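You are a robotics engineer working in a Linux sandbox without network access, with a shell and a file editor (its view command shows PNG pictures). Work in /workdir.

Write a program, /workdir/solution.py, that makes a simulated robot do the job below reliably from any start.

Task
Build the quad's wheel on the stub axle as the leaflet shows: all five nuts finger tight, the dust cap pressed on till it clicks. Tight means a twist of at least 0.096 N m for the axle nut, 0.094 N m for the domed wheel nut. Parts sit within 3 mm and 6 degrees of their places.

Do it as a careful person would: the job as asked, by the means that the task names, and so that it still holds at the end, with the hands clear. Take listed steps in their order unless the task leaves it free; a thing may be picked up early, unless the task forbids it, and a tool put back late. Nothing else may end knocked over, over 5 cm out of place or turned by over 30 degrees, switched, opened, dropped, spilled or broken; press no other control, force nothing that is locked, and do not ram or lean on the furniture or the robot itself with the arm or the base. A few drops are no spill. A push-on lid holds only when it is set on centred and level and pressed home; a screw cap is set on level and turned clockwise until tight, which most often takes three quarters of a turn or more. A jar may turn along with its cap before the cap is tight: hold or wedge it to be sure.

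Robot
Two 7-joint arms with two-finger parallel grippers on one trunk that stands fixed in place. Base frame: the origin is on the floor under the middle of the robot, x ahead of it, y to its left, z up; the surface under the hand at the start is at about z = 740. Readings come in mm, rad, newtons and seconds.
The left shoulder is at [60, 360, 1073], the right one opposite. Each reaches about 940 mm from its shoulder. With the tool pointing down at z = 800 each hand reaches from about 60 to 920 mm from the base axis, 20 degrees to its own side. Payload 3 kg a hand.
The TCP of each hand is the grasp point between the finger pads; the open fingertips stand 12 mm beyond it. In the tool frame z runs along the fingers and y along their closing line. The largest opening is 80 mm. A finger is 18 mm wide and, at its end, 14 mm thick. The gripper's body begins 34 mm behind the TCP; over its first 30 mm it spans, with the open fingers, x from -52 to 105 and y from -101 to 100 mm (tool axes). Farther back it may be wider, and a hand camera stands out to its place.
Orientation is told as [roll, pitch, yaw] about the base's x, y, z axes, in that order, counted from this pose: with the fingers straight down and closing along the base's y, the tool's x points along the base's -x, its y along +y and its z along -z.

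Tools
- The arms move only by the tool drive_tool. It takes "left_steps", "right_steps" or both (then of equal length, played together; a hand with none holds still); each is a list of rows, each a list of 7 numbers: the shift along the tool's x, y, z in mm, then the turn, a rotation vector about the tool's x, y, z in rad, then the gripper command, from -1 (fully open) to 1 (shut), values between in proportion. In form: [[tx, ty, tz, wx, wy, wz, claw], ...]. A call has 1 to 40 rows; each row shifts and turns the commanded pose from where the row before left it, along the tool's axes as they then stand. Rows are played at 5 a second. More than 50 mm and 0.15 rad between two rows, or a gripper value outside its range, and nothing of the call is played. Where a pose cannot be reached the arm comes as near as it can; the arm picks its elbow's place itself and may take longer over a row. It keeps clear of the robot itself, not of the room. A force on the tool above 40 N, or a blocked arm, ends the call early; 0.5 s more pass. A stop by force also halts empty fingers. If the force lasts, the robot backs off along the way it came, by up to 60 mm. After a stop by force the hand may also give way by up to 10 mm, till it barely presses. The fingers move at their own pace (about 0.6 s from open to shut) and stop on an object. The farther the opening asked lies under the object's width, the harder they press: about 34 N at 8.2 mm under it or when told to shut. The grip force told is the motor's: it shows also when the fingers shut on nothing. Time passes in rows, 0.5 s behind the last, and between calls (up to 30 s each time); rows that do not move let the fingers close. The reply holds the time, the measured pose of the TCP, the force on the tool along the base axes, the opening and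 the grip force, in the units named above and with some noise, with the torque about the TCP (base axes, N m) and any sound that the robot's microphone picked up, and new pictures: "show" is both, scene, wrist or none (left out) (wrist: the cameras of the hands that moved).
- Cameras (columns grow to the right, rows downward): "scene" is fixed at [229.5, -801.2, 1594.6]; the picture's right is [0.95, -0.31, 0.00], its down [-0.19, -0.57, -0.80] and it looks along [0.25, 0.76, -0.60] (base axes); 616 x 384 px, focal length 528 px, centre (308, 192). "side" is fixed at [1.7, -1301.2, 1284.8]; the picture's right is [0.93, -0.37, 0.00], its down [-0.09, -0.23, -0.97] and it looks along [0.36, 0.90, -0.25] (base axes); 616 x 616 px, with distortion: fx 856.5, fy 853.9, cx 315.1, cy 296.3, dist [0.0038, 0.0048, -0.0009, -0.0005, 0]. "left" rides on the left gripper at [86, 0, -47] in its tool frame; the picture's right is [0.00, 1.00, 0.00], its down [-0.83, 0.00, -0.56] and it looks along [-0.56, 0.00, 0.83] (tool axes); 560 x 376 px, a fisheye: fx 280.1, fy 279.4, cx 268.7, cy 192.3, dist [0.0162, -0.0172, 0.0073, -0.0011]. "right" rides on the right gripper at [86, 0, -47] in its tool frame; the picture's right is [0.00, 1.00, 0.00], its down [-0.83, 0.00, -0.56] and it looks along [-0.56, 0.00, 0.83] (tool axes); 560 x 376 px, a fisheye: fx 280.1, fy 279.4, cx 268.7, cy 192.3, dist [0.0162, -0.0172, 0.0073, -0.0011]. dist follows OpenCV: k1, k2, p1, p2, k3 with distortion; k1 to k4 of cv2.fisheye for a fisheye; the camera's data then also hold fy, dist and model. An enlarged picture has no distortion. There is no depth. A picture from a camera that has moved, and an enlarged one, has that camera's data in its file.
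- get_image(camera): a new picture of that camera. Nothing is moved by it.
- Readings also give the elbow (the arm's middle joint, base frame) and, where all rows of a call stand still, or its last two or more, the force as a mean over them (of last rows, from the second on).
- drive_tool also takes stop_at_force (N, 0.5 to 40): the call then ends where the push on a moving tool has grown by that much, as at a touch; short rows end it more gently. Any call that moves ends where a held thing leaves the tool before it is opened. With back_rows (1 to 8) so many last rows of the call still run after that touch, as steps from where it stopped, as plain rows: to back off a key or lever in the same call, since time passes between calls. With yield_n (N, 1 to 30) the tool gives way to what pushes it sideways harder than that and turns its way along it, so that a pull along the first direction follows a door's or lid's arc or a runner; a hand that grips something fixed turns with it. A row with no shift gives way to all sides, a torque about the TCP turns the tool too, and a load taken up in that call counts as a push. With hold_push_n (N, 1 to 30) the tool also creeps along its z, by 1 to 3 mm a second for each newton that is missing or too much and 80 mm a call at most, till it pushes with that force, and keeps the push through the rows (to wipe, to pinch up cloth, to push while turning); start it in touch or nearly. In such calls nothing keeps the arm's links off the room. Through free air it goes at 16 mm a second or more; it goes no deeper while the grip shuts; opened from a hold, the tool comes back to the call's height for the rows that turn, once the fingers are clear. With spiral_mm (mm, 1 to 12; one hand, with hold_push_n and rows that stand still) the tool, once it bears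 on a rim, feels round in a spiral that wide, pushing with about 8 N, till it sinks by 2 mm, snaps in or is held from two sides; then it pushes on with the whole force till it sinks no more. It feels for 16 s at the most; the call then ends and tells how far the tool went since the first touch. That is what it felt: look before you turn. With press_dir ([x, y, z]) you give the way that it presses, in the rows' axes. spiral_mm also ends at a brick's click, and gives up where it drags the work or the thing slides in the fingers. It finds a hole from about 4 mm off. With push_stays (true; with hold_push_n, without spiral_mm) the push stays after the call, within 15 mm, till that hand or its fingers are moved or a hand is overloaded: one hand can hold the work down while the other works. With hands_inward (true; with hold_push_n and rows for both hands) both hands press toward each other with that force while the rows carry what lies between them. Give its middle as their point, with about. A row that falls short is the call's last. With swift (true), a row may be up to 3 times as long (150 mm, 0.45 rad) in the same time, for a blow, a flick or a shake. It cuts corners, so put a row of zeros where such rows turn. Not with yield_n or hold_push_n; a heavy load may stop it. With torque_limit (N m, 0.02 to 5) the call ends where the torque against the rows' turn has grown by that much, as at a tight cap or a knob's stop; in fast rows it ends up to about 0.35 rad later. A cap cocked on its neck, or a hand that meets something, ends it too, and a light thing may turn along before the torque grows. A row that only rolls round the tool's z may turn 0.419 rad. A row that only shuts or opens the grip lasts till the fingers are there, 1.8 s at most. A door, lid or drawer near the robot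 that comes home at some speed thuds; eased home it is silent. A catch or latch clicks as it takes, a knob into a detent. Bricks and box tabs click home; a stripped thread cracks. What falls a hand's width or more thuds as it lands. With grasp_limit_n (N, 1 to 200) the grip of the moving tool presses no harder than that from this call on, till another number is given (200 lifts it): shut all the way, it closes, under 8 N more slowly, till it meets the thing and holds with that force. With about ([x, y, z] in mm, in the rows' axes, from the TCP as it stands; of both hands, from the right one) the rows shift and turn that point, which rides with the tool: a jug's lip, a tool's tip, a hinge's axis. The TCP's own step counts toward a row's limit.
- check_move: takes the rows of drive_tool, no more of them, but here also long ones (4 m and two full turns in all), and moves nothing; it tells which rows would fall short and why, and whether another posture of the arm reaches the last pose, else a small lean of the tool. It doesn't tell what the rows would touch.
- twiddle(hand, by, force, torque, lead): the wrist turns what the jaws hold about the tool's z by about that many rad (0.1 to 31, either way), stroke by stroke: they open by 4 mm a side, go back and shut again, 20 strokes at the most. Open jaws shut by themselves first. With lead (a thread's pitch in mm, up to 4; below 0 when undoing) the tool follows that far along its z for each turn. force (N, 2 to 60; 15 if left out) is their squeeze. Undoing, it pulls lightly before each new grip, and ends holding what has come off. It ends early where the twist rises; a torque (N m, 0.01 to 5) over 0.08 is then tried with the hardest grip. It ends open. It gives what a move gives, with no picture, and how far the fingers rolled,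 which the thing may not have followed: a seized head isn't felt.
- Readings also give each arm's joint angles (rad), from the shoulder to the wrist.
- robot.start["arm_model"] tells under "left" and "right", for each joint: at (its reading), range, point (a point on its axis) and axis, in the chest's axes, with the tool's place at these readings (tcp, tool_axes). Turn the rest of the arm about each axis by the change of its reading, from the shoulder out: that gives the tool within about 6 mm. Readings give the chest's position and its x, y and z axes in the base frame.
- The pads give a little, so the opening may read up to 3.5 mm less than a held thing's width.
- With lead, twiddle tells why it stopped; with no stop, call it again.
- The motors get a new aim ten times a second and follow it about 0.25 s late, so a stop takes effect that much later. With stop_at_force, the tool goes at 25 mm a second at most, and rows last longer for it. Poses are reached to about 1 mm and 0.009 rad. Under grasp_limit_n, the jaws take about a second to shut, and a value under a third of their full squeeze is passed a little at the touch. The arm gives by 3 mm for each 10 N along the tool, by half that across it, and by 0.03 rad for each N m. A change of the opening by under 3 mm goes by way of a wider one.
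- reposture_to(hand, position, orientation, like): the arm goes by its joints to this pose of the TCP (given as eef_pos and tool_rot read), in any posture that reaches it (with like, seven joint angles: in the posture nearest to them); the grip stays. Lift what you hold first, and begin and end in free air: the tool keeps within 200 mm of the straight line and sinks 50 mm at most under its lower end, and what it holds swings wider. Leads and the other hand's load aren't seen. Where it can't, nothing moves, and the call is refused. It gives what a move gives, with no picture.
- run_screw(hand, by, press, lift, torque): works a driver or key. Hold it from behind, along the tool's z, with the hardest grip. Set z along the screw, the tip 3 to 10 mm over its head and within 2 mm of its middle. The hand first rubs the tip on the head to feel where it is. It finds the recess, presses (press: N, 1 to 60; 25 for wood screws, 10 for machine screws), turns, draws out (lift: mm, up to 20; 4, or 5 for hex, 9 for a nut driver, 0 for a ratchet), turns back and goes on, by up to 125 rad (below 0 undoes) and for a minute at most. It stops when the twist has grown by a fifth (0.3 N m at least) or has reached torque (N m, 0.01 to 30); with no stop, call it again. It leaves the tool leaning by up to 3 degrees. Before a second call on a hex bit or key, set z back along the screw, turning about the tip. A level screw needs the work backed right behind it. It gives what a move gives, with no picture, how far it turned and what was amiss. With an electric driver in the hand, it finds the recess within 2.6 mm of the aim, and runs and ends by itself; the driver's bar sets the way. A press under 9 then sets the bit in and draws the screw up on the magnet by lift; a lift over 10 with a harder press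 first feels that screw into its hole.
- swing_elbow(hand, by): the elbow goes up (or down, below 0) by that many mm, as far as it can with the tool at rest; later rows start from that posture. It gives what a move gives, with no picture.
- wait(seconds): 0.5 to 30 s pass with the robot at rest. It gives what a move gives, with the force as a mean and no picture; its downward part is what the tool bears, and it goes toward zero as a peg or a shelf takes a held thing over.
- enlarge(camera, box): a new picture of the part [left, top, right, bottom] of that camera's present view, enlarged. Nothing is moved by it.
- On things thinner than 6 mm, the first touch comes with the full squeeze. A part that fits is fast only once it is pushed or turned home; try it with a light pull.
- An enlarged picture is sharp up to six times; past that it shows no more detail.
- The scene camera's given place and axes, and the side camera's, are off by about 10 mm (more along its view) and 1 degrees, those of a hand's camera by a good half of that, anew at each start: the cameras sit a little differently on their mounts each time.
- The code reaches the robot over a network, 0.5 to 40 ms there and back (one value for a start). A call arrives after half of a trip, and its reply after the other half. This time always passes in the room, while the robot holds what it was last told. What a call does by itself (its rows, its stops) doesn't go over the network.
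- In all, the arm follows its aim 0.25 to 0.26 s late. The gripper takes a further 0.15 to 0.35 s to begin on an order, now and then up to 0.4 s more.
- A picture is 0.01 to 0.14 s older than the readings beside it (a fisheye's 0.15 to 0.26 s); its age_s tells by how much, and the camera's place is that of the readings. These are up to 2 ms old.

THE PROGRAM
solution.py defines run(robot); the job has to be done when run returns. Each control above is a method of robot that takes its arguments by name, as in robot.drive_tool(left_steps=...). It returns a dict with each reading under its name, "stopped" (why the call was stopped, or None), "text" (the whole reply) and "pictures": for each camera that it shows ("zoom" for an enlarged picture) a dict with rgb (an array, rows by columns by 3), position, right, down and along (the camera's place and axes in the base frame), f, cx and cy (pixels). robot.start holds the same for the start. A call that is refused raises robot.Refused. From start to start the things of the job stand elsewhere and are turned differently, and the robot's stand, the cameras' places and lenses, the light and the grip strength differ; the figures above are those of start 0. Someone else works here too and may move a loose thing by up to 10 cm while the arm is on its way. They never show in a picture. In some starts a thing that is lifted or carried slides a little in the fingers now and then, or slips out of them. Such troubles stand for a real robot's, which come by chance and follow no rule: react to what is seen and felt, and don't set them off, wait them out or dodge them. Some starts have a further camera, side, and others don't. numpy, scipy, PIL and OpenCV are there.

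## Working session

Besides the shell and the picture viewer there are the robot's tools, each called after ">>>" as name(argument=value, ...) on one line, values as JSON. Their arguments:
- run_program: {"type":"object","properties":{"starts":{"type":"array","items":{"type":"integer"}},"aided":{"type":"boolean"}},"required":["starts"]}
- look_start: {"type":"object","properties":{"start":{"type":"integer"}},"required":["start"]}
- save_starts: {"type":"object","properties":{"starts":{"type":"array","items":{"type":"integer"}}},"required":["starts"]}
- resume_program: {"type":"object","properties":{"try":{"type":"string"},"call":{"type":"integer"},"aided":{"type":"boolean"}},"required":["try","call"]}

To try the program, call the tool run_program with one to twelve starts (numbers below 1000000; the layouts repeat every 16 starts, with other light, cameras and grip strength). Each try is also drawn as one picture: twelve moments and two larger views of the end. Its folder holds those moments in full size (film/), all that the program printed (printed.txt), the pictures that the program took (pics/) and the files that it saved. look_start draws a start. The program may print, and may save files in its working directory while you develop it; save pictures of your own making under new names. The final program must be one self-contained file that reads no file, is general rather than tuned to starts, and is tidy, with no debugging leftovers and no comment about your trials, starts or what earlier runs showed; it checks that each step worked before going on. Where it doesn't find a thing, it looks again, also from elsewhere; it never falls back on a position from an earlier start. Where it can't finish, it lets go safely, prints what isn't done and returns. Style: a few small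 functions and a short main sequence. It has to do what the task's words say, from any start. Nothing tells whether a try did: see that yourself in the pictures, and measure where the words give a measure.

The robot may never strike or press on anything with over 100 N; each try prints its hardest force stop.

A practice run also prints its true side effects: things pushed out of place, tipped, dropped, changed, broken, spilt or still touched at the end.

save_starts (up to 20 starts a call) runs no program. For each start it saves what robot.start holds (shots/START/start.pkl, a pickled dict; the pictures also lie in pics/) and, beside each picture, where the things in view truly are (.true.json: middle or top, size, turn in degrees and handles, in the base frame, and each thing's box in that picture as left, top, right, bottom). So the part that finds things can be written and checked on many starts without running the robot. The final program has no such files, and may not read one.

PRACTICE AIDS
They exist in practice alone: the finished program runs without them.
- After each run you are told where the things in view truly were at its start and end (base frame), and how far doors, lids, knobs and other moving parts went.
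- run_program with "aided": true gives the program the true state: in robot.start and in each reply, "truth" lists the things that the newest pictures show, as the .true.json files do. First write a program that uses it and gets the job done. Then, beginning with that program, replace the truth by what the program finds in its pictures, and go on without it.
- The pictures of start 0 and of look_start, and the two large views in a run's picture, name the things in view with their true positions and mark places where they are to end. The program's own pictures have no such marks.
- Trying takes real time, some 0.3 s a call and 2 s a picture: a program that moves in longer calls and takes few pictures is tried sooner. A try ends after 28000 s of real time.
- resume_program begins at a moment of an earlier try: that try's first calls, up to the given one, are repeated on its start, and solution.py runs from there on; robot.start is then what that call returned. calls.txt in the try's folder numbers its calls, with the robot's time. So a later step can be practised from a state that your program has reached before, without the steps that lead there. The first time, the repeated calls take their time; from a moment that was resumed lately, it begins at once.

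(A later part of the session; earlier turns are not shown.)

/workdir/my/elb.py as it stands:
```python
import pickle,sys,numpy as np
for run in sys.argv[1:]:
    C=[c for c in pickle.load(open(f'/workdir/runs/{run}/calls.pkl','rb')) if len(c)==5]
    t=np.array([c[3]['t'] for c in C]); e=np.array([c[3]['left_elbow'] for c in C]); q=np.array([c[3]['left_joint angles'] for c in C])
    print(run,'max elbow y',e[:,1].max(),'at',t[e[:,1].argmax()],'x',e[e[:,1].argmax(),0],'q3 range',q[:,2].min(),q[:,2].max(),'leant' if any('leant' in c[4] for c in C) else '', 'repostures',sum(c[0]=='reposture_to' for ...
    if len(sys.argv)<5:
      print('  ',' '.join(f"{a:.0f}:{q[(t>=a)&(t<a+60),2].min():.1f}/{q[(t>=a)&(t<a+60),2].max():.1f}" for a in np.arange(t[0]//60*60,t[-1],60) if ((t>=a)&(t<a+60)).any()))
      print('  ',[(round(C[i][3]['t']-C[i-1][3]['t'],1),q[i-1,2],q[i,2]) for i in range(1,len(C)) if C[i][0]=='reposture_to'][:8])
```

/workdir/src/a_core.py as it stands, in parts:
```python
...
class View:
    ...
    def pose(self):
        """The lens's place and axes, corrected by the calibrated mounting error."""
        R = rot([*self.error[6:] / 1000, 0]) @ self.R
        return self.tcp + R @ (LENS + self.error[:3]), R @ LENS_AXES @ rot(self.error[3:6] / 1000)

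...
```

```bash
cd /workdir; python3 my/elb.py 025_start{1,12,8,3} x 2>/dev/null; cat > my/nt.sh <<'E'
grep -v "  peck\|  stroke\|^CAL\|^TOUCH\|  hub \|twists" runs/$1/notes.txt | sed -e 's/  */ /g' -e 's/stopped in row [0-9]* (left hand)://' -e 's/; the commanded pose[a-z A-Z,'"'"']*//' | cut -c1-${2:-150}
E
sh my/nt.sh 025_start1; grep -c peck runs/025_start*/notes.txt;  grep -c stroke runs/025_start*/notes.txt
```

```text
025_start1 max elbow y 432.1 at 651.1 x 72.4 q3 range -1.021 0.609  repostures 81
025_start12 max elbow y 427.4 at 528.2 x 13.6 q3 range -0.883 0.504  repostures 63
025_start8 max elbow y 399.7 at 562.1 x 313.1 q3 range -0.939 0.099  repostures 73
025_start3 max elbow y 378.4 at 775.7 x 284.2 q3 range -0.761 0.468  repostures 164
103 survey: missing []
141 hover brass collar left [385.46 250. ] [-0.28 -0.22] 0.99 gap 27.5 lean 0.0 []
154 held brass collar [ 0.11 -0.01 0. ] 0.0 0.85 w 20.4 [537.35 245. 105.2 ] []
167 sunk [-0.23 0.36 -0.3 ] [ 0.9 -0.9 -0.4]
173 inspect brass collar [-0.37 -0.68 0.27] 0.65 []
180 hover wheel bearing left [653.91 311.9 ] [-0.61 0.17] 0.95 gap 32.0 lean 0.0 []
196 held wheel bearing [ 0.06 -0.08 -0. ] 0.0 0.76 w 29.8 [538.56 244.63 104.6 ] []
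214 sunk [-0.94 0.42 -0.6 ] [-0.2 -0.5 -0.3]
221 inspect wheel bearing [-0.66 -0.18 -0.31] 0.65 []
228 hover distance tube left [376.22 161.53] [-0.09 0.47] 0.88 gap 13.4 lean 0.0 []
241 held distance tube [-0.92 0.07 0. ] 0.0 0.66 w 17.5 [537.41 244.73 106.1 ] []
255 sunk [-0.42 -0.21 -0.2 ] [-0.6 1. 0.3]
261 inspect distance tube [-0.35 -0.48 -0.48] 0.71 []
275 hover dust cap right [429.21 151.98] [ 0.07 -0.04] 0.93 gap 18.5 lean 0.0 []
310 hover domed nut left [425.04 191.96] [0.56 0.04] 0.92 gap 20.9 lean 0.0 []
342 hover wheel hub left [611.41 -85.91] [0.1 0.4] 0.81 gap 14.9 lean 0.0 []
355 held wheel hub [ 1.08 0.2 -0. ] 0.0 0.81 w 40.6 [538.95 244.91 104.6 ] []
419 TROUBLE the wheel hub did not go down  the force on the tool changed by as much as was asked[539.1 245.7 820.5]
446 hover wheel hub left [610.74 -85.19] [-0.04 0.75] 0.8 gap 15.4 lean 0.0 []
458 TROUBLE the wheel hub slipped out of the fingers  the held thing left the tool[611.1 -84.3 893. ]
494 survey: missing []
528 hover wheel hub left [609.15 -85.25] [-0.15 0.27] 0.81 gap 15.3 lean 0.0 []
542 held wheel hub [ 0.27 0.07 -0. ] 0.01 0.81 w 40.5 [538.77 245.63 104.2 ] []
560 sunk [-0.91 0.35 0.3 ] [ 0.6 -0.9 -3.2]
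573 inspect wheel hub [-0.32 -0.02 -0.26] 0.73 []
583 hover wheel bearing left [650.98 214.83] [ 0.35 -0.22] 0.97 gap 19.4 lean 0.0 []
596 held wheel bearing [0.08 0.03 0. ] 0.0 0.74 w 30.7 [538.96 246.77 105.5 ] []
603 sunk [ 0.66 -0.05 -0.3 ] [ 0.6 -0.4 -0.5]
610 inspect wheel bearing [-0.37 -0.03 -1.12] 0.63 []
619 hover axle nut left [428.73 313.62] [-0.1 0.26] 1.0 gap 13.8 lean 0.0 []
635 held axle nut [2.37 0.09 0. ] -0.16 0.85 w 16.2 [537.57 245.46 105.6 ] []
635 TROUBLE the axle nut has slid in the fingers [537.6 245.5 862.9]
659 hover axle nut left [428.31 313.51] [ 0.09 -0.09] 1.0 gap 13.6 lean 0.0 []
674 held axle nut [-0.52 0.01 -0. ] -0.0 0.73 w 16.2 [538.09 245.36 105.2 ] []
679 sunk [-0.12 -0.09 -0.5 ] [-1.1 -0.2 0.1]
683 first 76.3 -5.23 [-1.4 1.4 3.4] 
775 inspect axle nut [-0.69 -0.08 -0.08] 0.81 []
784 hover lower rim half left [636.08 49.15] [ 0.41 -0.29] 0.95 gap 24.2 lean 0.0 []
801 held lower rim half [-0.39 -0.08 -0. ] -0.01 0.83 w 15.0 [537.96 244.23 103.4 ] [([538.0, 244.0], 103.0, 180)]
809 sunk [ 0.08 -0.63 0.2 ] [ 1. -0.2 -0.7]
815 inspect lower rim half [0.23 0.04 0.18] 0.67 [('rim half', [538.0, 245.0], 43.0, -44.0, 180), ('axle nut', [538.0, 245.0], 68.0, 62.0, 0)]
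827 hover tyre left [487.08 496.54] [ 0.01 -0.35] 0.86 gap 31.5 lean 0.0 [('bly tyre', [487.0, 496.0], 0.0, 79.0, 0)]
846 held tyre [ 0.01 -0.34 -0. ] 0.0 0.59 w 74.8 [538.91 244.19 105. ] [([539.0, 245.0], 104.0, 0)]
861 sunk [ 0.17 -0.76 -0.3 ] [ 0.4 0.6 -3.5]
867 inspect tyre [-0.1 -0.64 0.32] 0.62 [('bly tyre', [538.0, 245.0], 36.0, 34.0, 0), ('axle nut', [538.0, 245.0], 68.0, 62.0, 0)]
877 hover upper rim half left [446.69 47.31] [ 0.92 -0.56] 0.95 gap 12.8 lean 0.0 [('rim half', [447.0, 47.0], 0.0, -89.0, 0)]
897 held upper rim half [-0.5 0.16 -0. ] -0.02 0.55 w 69.6 [537.87 245. 104.6 ] [([538.0, 245.0], 104.0, 0)]
905 sunk [-0.19 -0.11 0.1 ] [0.3 0.1 2.8]
910 inspect upper rim half [0.23 0.23 0.74] 0.76 [('bly tyre', [538.0, 245.0], 36.0, 34.0, 0), ('axle nut', [538.0, 245.0], 68.0, 62.0, 0)]
922 hover domed nut left [468.67 -47.58] [ 0.53 -0.41] 0.92 gap 34.0 lean 0.0 [('heel nut', [469.0, -48.0], 0.0, 101.0, 0)]
937 held domed nut [-1.29 0.04 0. ] 0.22 0.84 w 12.4 [570.34 243.49 105.1 ] [([570.0, 243.0], 106.0, 0)]
943 sunk [ 0.04 0.36 -0.3 ] [-0.6 0.3 1. ]
947 first 73.7 -5.25 [0.7 0.9 4.2] 
1041 inspect domed nut [-0.07 0.06 -0.15] 0.8 [('heel nut', [571.0, 242.0], 68.0, -138.0, 0)]
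1051 hover domed nut left [381.57 -44.08] [ 0.02 -0.22] 0.75 gap 57.0 lean 0.0 [('heel nut', [382.0, -44.0], 0.0, -77.0, 0)]
1069 held domed nut [ 0.79 0. -0. ] -0.01 0.94 w 12.4 [504.24 249.15 105.7 ] [([504.0, 248.0], 106.0, 1)]
1074 sunk [-0.4 0.74 0.3 ] [-0.2 0.3 0.9]
1078 first 74.3 -5.24 [-0.5 0.9 1.8] 
1460 inspect domed nut [ 0.71 -0.1 -0.41] 0.8 [('heel nut', [506.0, 252.0], 68.0, 78.0, 0)]
1469 hover domed nut left [369.35 218.96] [0.47 0.39] 0.96 gap 10.1 lean 0.0 [('heel nut', [369.0, 219.0], 0.0, -117.0, 0)]
1484 held domed nut [-0.91 0.14 0. ] 0.09 0.82 w 12.4 [546.2 276.05 103.9 ] [([546.0, 276.0], 104.0, 1)]
1490 sunk [-0.23 -0.02 0.5 ] [1.8 1. 0.4]
1494 first 74.3 -5.23 [1.6 2.6 2.9] stops so far: 1, the hardest at 41 N
1683 inspect domed nut [0.02 0.18 0.48] 0.8 [('heel nut', [550.0, 276.0], 68.0, -41.0, 0)]
1695 hover domed nut left [697.67 -62.66] [ 0.04 -0.65] 0.88 gap 10.0 lean 0.6 [('heel nut', [698.0, -62.0], 0.0, -54.0, 0)]
1724 hover domed nut left [659.33 -52.67] [ 0.28 -0.16] 0.89 gap 14.0 lean 0.0 [('heel nut', [659.0, -53.0], 0.0, -56.0, 0)]
1741 held domed nut [-0.3 0.16 -0. ] -0.16 0.86 w 12.3 [525.1 212.77 105.5 ] [([525.0, 213.0], 105.0, 1)]
1746 sunk [-0.1 -0.34 0.4 ] [ 0.4 -1.1 1.9]
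1750 first 74.2 -5.24 [-0.4 0. 1.2] stops so far: 1, the hardest at 41 N
2123 TROUBLE the domed nut did not come tight stops so far: 1, the hardest at 41 N [523.5 212.5 840.5]
2159 survey: missing ['domed nut']
2171 inspect domed nut [-0.81 0.33 1.65] 0.43 []
2177 inspect domed nut [-0.47 0.16 2.41] 0.5 []
2177 TROUBLE the domed nut is not to be seen on the wheel stops so far: 1, the hardest at 41 N [596.3 246.5 890.1]
2214 survey: missing ['domed nut']
2226 inspect domed nut [-0.03 0.05 0.39] 0.82 [('heel nut', [522.0, 217.0], 68.0, -47.0, 0)]
2238 sunk [ 0.07 -0.06 -6.61] [0.2 1. 0.2]
2239 first 68.3 -0.07 [-1.6 1. 1.1] stops so far: 1, the hardest at 41 N |  the torque grew by the amount a
2374 inspect domed nut [-0.39 0.76 0.13] 0.77 [('heel nut', [514.0, 223.0], 68.0, -72.0, 0)]
2384 hover dust cap left [369.53 146.36] [-0.98 -0.24] 0.92 gap 14.1 lean 0.0 [('dust cap', [370.0, 146.0], 0.0, -84.0, 0)]
2397 held dust cap [-0.9 -0.16 0. ] 0.0 0.81 w 31.2 [537.73 245.79 104.7 ] [([538.0, 246.0], 105.0, 0)]
2404 sunk [ 1.06 -0.36 0.1 ] [0.7 0.2 1.1]
2412 press [ 0.52 -0.25 -0.4 ] [0.8 0.2 3.3] heard: snap | stops so far: 2, the hardest at 41 N | stopped snap
2424 inspect dust cap [ 0.95 -0.22 -0.59] 0.84 [('axle nut', [538.0, 245.0], 68.0, 62.0, 0), ('dust cap', [539.0, 245.0], 68.0, -70.0, 0)]
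runs/025_start1/notes.txt:25
runs/025_start12/notes.txt:15
runs/025_start3/notes.txt:29
runs/025_start8/notes.txt:1
runs/025_start1/notes.txt:52
runs/025_start12/notes.txt:42
runs/025_start3/notes.txt:56
runs/025_start8/notes.txt:0
```

```bash
cd /workdir; grep "stroke\|twists\|inspect domed\|TROUBLE\|first" runs/025_start1/notes.txt | sed -e 's/  */ /g' -e 's/stopped in row [0-9]* (left hand)://;s/stops so far.*N//' | cut -c1-215 | sed -n '4,62p'
```

```text
683 first 76.3 -5.23 [-1.4 1.4 3.4] 
696 stroke [-0.41 0.15 -1.3 ] 80.3 -5.23 16.9 -0.01 [-0.1 -0.4 -3. ] 
706 stroke [ 0.19 -0.25 -0.3 ] 78.9 -5.24 16.2 0.0 [-2. -2.1 -0.1] 
717 stroke [-0.01 -0.15 -0.3 ] 77.5 -5.24 16.5 -0.02 [ 1.2 -0.7 -2.3] 
727 stroke [-0.01 -0.15 -0.6 ] 76.1 -5.24 16.8 -0.03 [ 2.2 -2.4 0.1] 
737 stroke [-0.31 0.35 -0.5 ] 74.9 -5.24 16.7 -0.03 [ 0.1 2.2 -0.8] 
749 stroke [-0.11 -0.05 -0.9 ] 74.9 -5.24 16.8 -0.01 [1.3 5.3 0.4] 
756 stroke [-0.41 -0.55 -0.3 ] 74.9 -0.83 17.0 -0.11 [-1.4 -2.5 1. ]  the torque grew by t
 twists [-0.04, 0.05, 0.15, 0.17, 0.16, 0.16, 0.16, 0.16, 0.29] w 16.2 z 74.5 F [ 2.5 -1.2 0. ]
947 first 73.7 -5.25 [0.7 0.9 4.2] 
960 stroke [-0.09 -0.43 -0.2 ] 88.7 -5.23 12.7 0.0 [0.8 0.2 0.4] 
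970 stroke [-0.09 -1.03 -0.6 ] 88.7 -5.24 12.6 -0.01 [-0.1 0. 0.1] 
981 stroke [-0.19 -0.83 -0.6 ] 88.7 -5.24 12.5 -0.03 [-0.8 0.5 0.5] 
991 stroke [-0.19 -0.53 -0.8 ] 88.7 -5.23 12.4 -0.03 [-0.2 -0.4 -0.2] 
1002 stroke [-0.09 -0.43 -0.7 ] 88.7 -5.24 12.6 -0.03 [-0.8 -1.4 0.7] 
1011 stroke [-0.29 -0.63 -0.7 ] 88.7 -5.24 12.8 -0.02 [ 0.3 0.1 -0.6] 
1020 stroke [-0.69 -0.63 -0.3 ] 88.7 -1.25 12.9 0.09 [-0.2 -2. -0.4]  the torque grew by t
 twists [0.09, 0.1, 0.16, 0.18, 0.12, 0.15, 0.15, 0.25] w 12.3 z 88.0 F [-2.9 -6. 0.5]
1041 inspect domed nut [-0.07 0.06 -0.15] 0.8 [('heel nut', [571.0, 242.0], 68.0, -138.0, 0)]
1078 first 74.3 -5.24 [-0.5 0.9 1.8] 
1090 stroke [-0.69 -0.62 -1.1 ] 89.2 -5.24 12.6 0.01 [1. 0.7 0.2] 
1100 stroke [-0.39 -0.02 -0.3 ] 88.7 -3.02 12.7 0.01 [-0.4 0.5 -0.3]  the torque grew by t
 twists [0.02, 0.02, 0.02, 0.01, 0.01, -0.01, 0.0, 0.03, 0.0, 0.02, -0.05, 0.02, 0.02, 0.0, 0.03, -0.02, -0.02, -0.01, -0.05, -0.02, -0.02, -0.04, 0.01, -0.03] w 12.5 z 88.1 F [-2.7 -2. 0.1]
1133 stroke [-0.09 -0.02 -0.2 ] 88.7 -1.37 14.1 -0.01 [0.5 0.6 0.2]  the torque grew by t
 twists [0.05, 0.02, 0.03, 0.04, 0.01, -0.01, -0.02, -0.02, 0.01, -0.04, 0.0, 0.0, 0.02, 0.02, 0.0, 0.01, -0.01, -0.01, 0.01, 0.05, 0.01, 0.05, 0.03, 0.03] w 13.7 z 88.4 F [0.2 0.3 0.2]
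1167 stroke [-0.39 1.08 -0.9 ] 88.7 -3.85 14.3 0.02 [ 0. -0.1 -1.1]  the torque grew by 
 twists [-0.04, -0.01, 0.02, 0.01, 0.02, -0.01, -0.03, 0.0, 0.02, 0.02, 0.03, -0.02, 0.04, 0.02, 0.0, 0.0, 0.01, 0.04, -0.01, 0.04, 0.05, 0.02, 0.05, 0.06] w 12.1 z 87.8 F [1.9 1.7 0.6]
1204 stroke [ 0.31 0.68 -0.9 ] 88.7 -4.2 12.4 0.02 [-0.2 0. 1.2]  the torque grew by 
 twists [-0.18, -0.16, -0.19, -0.16, -0.09, -0.1, -0.04, -0.06, -0.01, 0.0, 0.0, -0.05, -0.01, -0.02, 0.04, 0.04, 0.05, -0.01, 0.05, -0.01, 0.02, 0.06, -0.01, 0.03] w 12.2 z 88.1 F [-12.6 7.6 7.1]
1246 stroke [ 2.91 1.18 -0.8 ] 88.7 -0.54 12.4 0.01 [1.9 1.2 0.5]  | stopped in 
 twists [-0.03, -0.01, -0.01, 0.0, -0.01, -0.03, -0.02, 0.0, 0.01, 0.05, 0.07, 0.04, 0.04, 0.03, 0.06, 0.0, 0.02, -0.06, -0.01, 0.01, 0.01, 0.01, 0.0, 0.05] w 12.1 z 88.1 F [-0.1 0. 2.7]
1288 stroke [-1.39 1.38 -0.2 ] 88.7 -4.46 12.5 0.01 [ 0.4 1. -0.3]  | stopped in 
 twists [0.01, 0.03, 0.02, -0.02, -0.01, 0.0, 0.0, 0.04, 0.02, 0.01, -0.01, -0.02, 0.02, 0.0, 0.0, -0.01, -0.02, 0.01, -0.02, -0.04, 0.01, 0.01, -0.02, -0.01] w 12.3 z 88.0 F [ 0.6 -0.3 0.6]
1324 stroke [-1.29 -0.42 -0.8 ] 88.7 -1.02 12.4 0.04 [ 0.7 -2. -0.4]  | stopped in 
 twists [-0.07, -0.05, 0.01, 0.0, 0.01, 0.04, -0.01, -0.01, 0.05, 0.01, -0.01, -0.02, -0.02, 0.03, 0.03, 0.0, 0.01, 0.0, -0.01, -0.05, 0.02, -0.02, 0.0, -0.02] w 12.4 z 88.0 F [-0.5 0.2 0.1]
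1358 stroke [-0.19 -0.72 -0.7 ] 88.7 -0.23 12.6 0.0 [ 2. -1. 1.1]  | stopped in 
 twists [-0.01, 0.01, -0.03, 0.04, 0.0, -0.01, -0.01, 0.0, -0.02, 0.0, 0.01, -0.03, -0.02, 0.03, 0.0, -0.02, 0.02, 0.0, 0.01, 0.02, 0.0, -0.01, -0.01, 0.01] w 12.2 z 88.2 F [0.9 0. 0.2]
1393 stroke [-0.79 0.58 -0.5 ] 88.7 -5.24 12.5 0.02 [0.4 0.5 0.9] 
1403 stroke [ 0.91 0.68 -1. ] 88.7 -2.32 12.6 0.0 [1.4 0.3 0. ]  | stopped in 
 twists [0.03, 0.08, 0.09, 0.11, 0.13, 0.14, 0.16, 0.18, 0.15, 0.19, 0.21, 0.22, 0.22, 0.21, 0.21, 0.21, 0.16, 0.18, 0.15, 0.11, 0.13, 0.13, 0.15, 0.15] w 13.4 z 88.4 F [2.5 3.7 0.2]
1437 stroke [-0.29 1.88 -0.4 ] 88.7 -0.6 12.6 0.05 [-0.9 -0.1 1.3]  | stopped in 
 twists [0.16, 0.18, 0.2, 0.22, 0.21, 0.19, 0.21, 0.25] w 12.4 z 88.4 F [-6.9 7.6 7.2]
1460 inspect domed nut [ 0.71 -0.1 -0.41] 0.8 [('heel nut', [506.0, 252.0], 68.0, 78.0, 0)]
1494 first 74.3 -5.23 [1.6 2.6 2.9] 
1507 stroke [ 0.37 0.07 -0.8 ] 89.1 -5.24 12.6 0.03 [ 1. -0.4 0.4] 
1516 stroke [ 0.47 0.27 -0.5 ] 88.7 -5.25 12.5 -0.01 [-0.2 0.2 0.5] 
1524 stroke [ 0.57 0.07 -0.6 ] 88.7 -1.95 12.2 -0.02 [-0.5 -0.5 -0.5]  | stopped in 
 twists [-0.02, 0.01, -0.01, 0.0, -0.02, -0.02, 0.02, -0.03, 0.06, 0.01, 0.06, 0.05, 0.05, 0.08, 0.05, 0.08, 0.08, 0.11, 0.09, 0.11, 0.04, 0.08, 0.05, 0.05] w 12.2 z 88.2 F [ 5. -0.2 0.6]
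1565 stroke [ 0.27 -0.23 0. ] 88.7 -2.16 12.8 0.03 [ 0.4 0.6 -0.4]  | stopped in 
 twists [0.01, 0.01, 0.07, 0.01, 0.0, 0.01, 0.02, 0.03, 0.11, 0.1, 0.12, 0.12, 0.07, 0.07, 0.03, 0.1, 0.08, 0.08, 0.08, 0.05, 0.07, 0.07, 0.07, 0.1] w 12.0 z 88.8 F [6.2 5.5 1.7]
1603 stroke [ 1.67 0.57 -0.3 ] 88.7 -2.66 12.6 0.02 [ 0.4 0.6 -0.2]  | stopped in 
 twists [-0.01, 0.04, -0.02, -0.01, 0.01, 0.0, 0.01, 0.0, 0.0, 0.06, -0.03, 0.02, 0.02, 0.04, -0.01, 0.01, -0.03, 0.0, -0.01, 0.03, 0.01, 0.01, -0.02, 0.01] w 12.2 z 88.9 F [1. 2.5 0.4]
1638 stroke [ 0.47 0.27 -0.3 ] 88.7 -5.24 12.4 0.01 [0.9 0.1 0.5] 
1648 stroke [ 1.27 -0.33 -0.2 ] 88.7 -5.24 12.4 0.0 [1.5 0.6 0.9] 
1657 stroke [-0.53 -0.73 -0.6 ] 88.7 -4.53 12.8 -0.02 [ 0.8 -1.1 -0.1]  | stopped in 
 twists [0.05, 0.13, 0.12, 0.11, 0.15, 0.14, 0.1, 0.15, 0.11, 0.17, 0.19, 0.15, 0.17, 0.22, 0.16, 0.16, 0.26] w 12.6 z 89.3 F [ 8.8 1.5 -2. ]
1683 inspect domed nut [0.02 0.18 0.48] 0.8 [('heel nut', [550.0, 276.0], 68.0, -41.0, 0)]
1750 first 74.2 -5.24 [-0.4 0. 1.2] 
1763 stroke [-0.35 -0.2 -0.6 ] 88.7 -5.24 12.4 -0.01 [ 0.4 0.2 -2.3] 
```

```bash
cd /workdir; ls; wc -l src/*.py my/dev.py; cat mk.sh; cat src/a_core.py
```

```text
mk.sh
my
pics
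runs
shots
solution.py
src
src_022
start0
  230 src/a_core.py
  118 src/c_plate.py
  181 src/d_parts.py
  178 src/e_bench.py
  176 src/f_work.py
  278 src/g_build.py
   38 my/dev.py
 1199 total
cd /workdir; cat src/*.py my/dev.py $1 > solution.py; python3 -m pyflakes solution.py 2>/dev/null; python3 -c "import solution"
"""Builds the quad's wheel on its stub axle, guided by the wrist cameras and the force readings.

Lengths are in mm, angles in rad, forces in N. Places are in the base frame.
"""
from contextlib import suppress
from dataclasses import dataclass, replace
from functools import lru_cache

import cv2
import numpy as np
from scipy import ndimage, signal
from scipy.optimize import least_squares
from scipy.spatial.transform import Rotation

UP = np.array([0.0, 0.0, 1.0])
DOWN = np.diag([-1.0, 1.0, -1.0])               # tool axes with the fingers straight down
UPPER_ARM, FOREARM = 326.6, 392.8
TIP = 12.0                                      # the fingertips beyond the TCP
LENS = np.array([86.0, 0.0, -47.0])             # the wrist camera's place, in tool axes
LENS_AXES = np.array([[0, 1, 0], [-0.8265, 0, -0.5629], [-0.5629, 0, 0.8265]]).T
LENS_PITCH = 0.598                              # the angle between its view and the fingers


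class Trouble(Exception):
    """A step did not work."""


def rot(vector):
    return cv2.Rodrigues(np.array(vector, float))[0]


def heading(angle):
    return np.array([np.cos(angle), np.sin(angle), 0.0])


def attitude(yaw, lean=(0, 0, 0)):
    """Tool axes for a turn about the vertical and then a lean (a level rotation vector)."""
    return rot(lean) @ rot(yaw * UP) @ DOWN


def lean_to(direction, angle):
    """The lean that swings the fingertips by `angle` toward the compass `direction`."""
    return angle * np.cross(heading(direction), UP)


def nearest(angle, to, period):
    return to + (angle - to + period / 2) % period - period / 2


def apart(a, b):
    return float(np.hypot(a[0] - b[0], a[1] - b[1]))


# ---------------------------------------------------------------- pictures and hands

class View:
    """An enlarged wrist picture with the pose it was taken from."""

    def __init__(self, picture, hand):
        self.rgb, self.f = picture["rgb"], picture["f"]
        self.centre = np.array([picture["cx"], picture["cy"]])
        axes = np.array([picture["right"], picture["down"], picture["along"]]).T
        self.R = Rotation.from_matrix(axes @ LENS_AXES.T).as_matrix()
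        self.tcp, self.width, self.error = hand.tcp, hand.width, hand.error
        self.table_shade, self.axle = hand.table_shade, None    # the axle is noted where it can hide a part
        self.soft = cv2.GaussianBlur(self.rgb.astype(np.float32), (0, 0), 1.0)
        self.log = cv2.GaussianBlur(np.log(self.rgb.astype(np.float32) + 25), (0, 0), 0.8)

    def pose(self):
        """The lens's place and axes, corrected by the calibrated mounting error."""
        R = rot([*self.error[6:] / 1000, 0]) @ self.R
        return self.tcp + R @ (LENS + self.error[:3]), R @ LENS_AXES @ rot(self.error[3:6] / 1000)

    def project(self, points):
        place, axes = self.pose()
        seen = (points - place) @ axes
        return self.centre + self.f * seen[..., :2] / np.maximum(seen[..., 2:], 1e-3)

    def holds(self, points):
        return (abs(self.project(points) - np.array(self.rgb.shape[1::-1]) / 2) < len(self.rgb) / 2 - 3).all(-1)

    def sample(self, image, points, outside=0):
        """The values of `image` at a two-dimensional array of points in the room."""
        pixel = np.clip(self.project(points), -9, 9999).astype(np.float32)
        return cv2.remap(image, pixel[..., 0], pixel[..., 1], cv2.INTER_LINEAR, borderValue=[outside] * 4)


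class Hand:
    def __init__(self, robot, side):
        self.robot, self.side, self.sign = robot, side, 1 if side == "left" else -1
        self.shoulder = np.add(robot.start["chest position"], robot.start["arm_model"][side]["point"][0])
        self.error = np.zeros(8)                # camera shift and turn, tilt of the pose readings
        self.table_shade = None                 # the table's colour in this hand's camera
        self.home = np.array([360.0, 420.0, 1090.0] if side == "left" else [330.0, -400.0, 1090.0])
        self.claw, self.load, self.heard = -1.0, None, ""
        self.read(robot.start)

    def read(self, reply):
        self.tcp = np.array(reply[self.side + "_eef_pos"], float)
        self.R = Rotation.from_euler("xyz", reply[self.side + "_tool_rot"]).as_matrix() @ DOWN
        self.force = np.array(reply[self.side + "_ft_force"])
        self.twist = reply[self.side + "_wrist_torque"][2]      # what resists a clockwise turn, in N m
        self.width, self.joints = reply[self.side + "_width"], np.array(reply[self.side + "_joint angles"])
        self.heard += str(reply.get("heard", ""))
        swing = np.cross(-UP, self.R[:, 2])
        self.lean = swing / np.sinc(np.arccos(min(1.0, -self.R[2, 2])) / np.pi)
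        level = rot(-self.lean) @ self.R @ DOWN
        wrist = self.bearing(self.tcp) + self.sign * self.joints[6]
        self.yaw = nearest(np.arctan2(level[1, 0], level[0, 0]), wrist, 2 * np.pi)
        return reply

    def bearing(self, place):
        return np.arctan2(place[1] - self.shoulder[1], place[0] - self.shoulder[0])

    def wrist(self, tcp, lean):
        """The wrist joint's place from the shoulder."""
        along = attitude(0, lean)[:, 2]
        flange = tcp - 207 * along - self.shoulder
        inward = (flange[:2] @ along[:2]) * along - flange * [1, 1, 0]
        return flange + 88 * inward / np.linalg.norm(inward)

    def reaches(self, tcp, yaw=None, lean=(0, 0, 0), spare=8):
        roll = 0 if yaw is None else self.sign * (yaw - self.bearing(tcp))
        return 250 < np.linalg.norm(self.wrist(tcp, lean)) < UPPER_ARM + FOREARM - spare and -3.4 < roll < 1.8

    def posture(self, tcp, yaw, lean, tuck):
        """Joint angles for a pose, with the elbow upright or tucked in by `tuck`."""
        wrist, bearing = self.wrist(tcp, lean), self.bearing(tcp)
        bend = np.arccos(min(1, (wrist @ wrist - UPPER_ARM ** 2 - FOREARM ** 2) / (2 * UPPER_ARM * FOREARM)))
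        upper = np.arctan2(wrist @ heading(bearing), wrist[2]) - np.angle(UPPER_ARM + FOREARM * np.exp(1j * bend))
        last = np.pi - np.dot(lean, lean_to(bearing, 1)) - upper - bend - 0.212
        upright = [-self.sign * bearing, upper - 0.255, 0, bend + 0.467, 0, last, self.sign * (yaw - bearing)]
        return upright + tuck * np.array([1, 0, -1, 0, 0.7, 0, -0.5])

    def drive(self, rows, **options):
        """Plays the rows; tells whether they were stopped."""
        for first in range(0, len(rows), 40):
            steps = [[*map(float, row), self.claw] for row in rows[first:first + 40]]
            stopped = self.read(self.robot.drive_tool(**{self.side + "_steps": steps}, **options))["stopped"]
            if self.load and abs(self.width - self.load.width) > 3:
                name, self.load = self.load.kind.name, None
                raise Trouble(f"the {name} slipped out of the fingers")
            if stopped:
                return True
        return False

    def move(self, tcp, yaw=None, lean=(0, 0, 0), step=40, rest=1, **options):
        """Goes straight to a pose; tells whether it was stopped."""
        start = np.r_[self.tcp, self.yaw, self.lean]
        way = np.r_[tcp, self.yaw if yaw is None else yaw, lean] - start
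        count = int(max(np.linalg.norm(way[:3]) / step, (abs(way[3]) + np.linalg.norm(way[4:])) / 0.14)) + 1
        rows, R = [], self.R
        for done in range(1, count + 1):
            pose = start + way * done / count
            after = attitude(pose[3], pose[4:])
            rows.append([*R.T @ way[:3] / count, *Rotation.from_matrix(R.T @ after).as_rotvec()])
            R = after
        return self.drive(rows + [[0] * 6] * rest, **options)

    def go(self, tcp, yaw=None, lean=(0, 0, 0), step=40, rest=1):
        """A move through free air. A fast one may outrun the joints, so it is tried again more slowly."""
        for pace in (step, step / 3):
            if not self.move(tcp, yaw, lean, pace, rest):
                return
            if np.linalg.norm(self.force) > 15:
                break
        raise Trouble(f"the {self.side} arm was stopped on its way")

    def rise(self, z, step=30):
        self.go([*self.tcp[:2], max(z, self.tcp[2])], lean=self.lean, step=step, rest=0)

    def lower(self, tcp, force, lean=(0, 0, 0), step=4):
        """Goes down to a place in short stages that keep it in line; tells whether a touch ended it."""
        yaw = self.yaw
        return any(self.move([*(self.tcp[:2] + tcp[:2]) / 2, z], yaw, lean, step, rest=0, stop_at_force=force)
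                   for z in np.arange(tcp[2], self.tcp[2] - 1, 14)[::-1])

    def roll(self, yaw, **options):
        """Rolls the upright hand quickly to a yaw; tells whether it was stopped."""
        count = int(abs(self.yaw - yaw) / 0.41) + 1
        return self.drive([[0, 0, 0, 0, 0, (self.yaw - yaw) / count]] * count, **options)

    def trim(self, tcp, yaw=None, lean=(0, 0, 0), within=0.45):
        """Nudges the hand until the readings show it at the pose."""
        yaw = self.yaw if yaw is None else yaw
        for _ in range(8):
            miss = tcp - self.tcp
            if max(np.hypot(*miss[:2]), abs(miss[2])) < within and abs(yaw - self.yaw) < 0.012:
                break
            self.move(self.tcp + 0.65 * miss, yaw, lean)

    def grip(self, width):
        self.claw, self.load = float(np.clip(1 - width / 40, -1, 1)), None
        self.drive([[0] * 6] * 2)

    def swing(self, tcp, yaw, lean=(0, 0, 0), tuck=0.0):
        """Moves the empty hand on high by its joints, which keeps the elbow from straying toward the wall."""
        angles = Rotation.from_matrix(attitude(yaw, lean) @ DOWN).as_euler("xyz")
        try:
            reply = self.robot.reposture_to(hand=self.side, position=tcp.tolist(), orientation=angles.tolist(),
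                                            like=self.posture(tcp, yaw, lean, tuck).tolist())
        except self.robot.Refused as refusal:
            NOTES.append(f"REFUSED {refusal} {tcp} {yaw} {lean}")  # dev
            return self.go(tcp, yaw, lean, step=25)
        if self.read(reply)["stopped"]:
            raise Trouble(f"the {self.side} arm was stopped on its way")

    def look(self, place, radius):
        """An enlarged picture of the surroundings of a place."""
        seen = ((place - self.tcp) @ self.R - LENS - self.error[:3]) @ LENS_AXES
        off = np.hypot(seen[0], seen[1])
        middle = (269, 192) + 280 * np.arctan2(off, seen[2]) * seen[:2] / max(off, 1e-6)
        half = int(np.clip(280 * np.arctan2(radius, np.linalg.norm(seen)), 45, 188))
        left, top = np.clip(middle - half, 0, (560 - 2 * half, 376 - 2 * half)).astype(int).tolist()
        reply = self.robot.enlarge(camera=self.side, box=[left, top, left + 2 * half, top + 2 * half])
        return View(reply["pictures"]["zoom"], self)

    def camera_pose(self, place, distance, turn, tilt):
        """The pose that looks at a place, turned from the arm's bearing and leaning outward by `tilt`."""
        yaw, lean = self.bearing(place) + self.sign * turn, lean_to(self.bearing(place), tilt)
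        return place - attitude(yaw, lean) @ (LENS + distance * LENS_AXES[:, 2]), yaw, lean

    def point_camera(self, place, distance, turn=0.0, tilt=0.0):
        """Goes to that pose if it is in reach; tells whether it is."""
        pose = self.camera_pose(place, distance, turn, tilt)
        if self.reaches(*pose, spare=15):
            self.swing(*pose)
            self.drive([[0] * 6] * 2)
        return self.reaches(*pose, spare=15)
```

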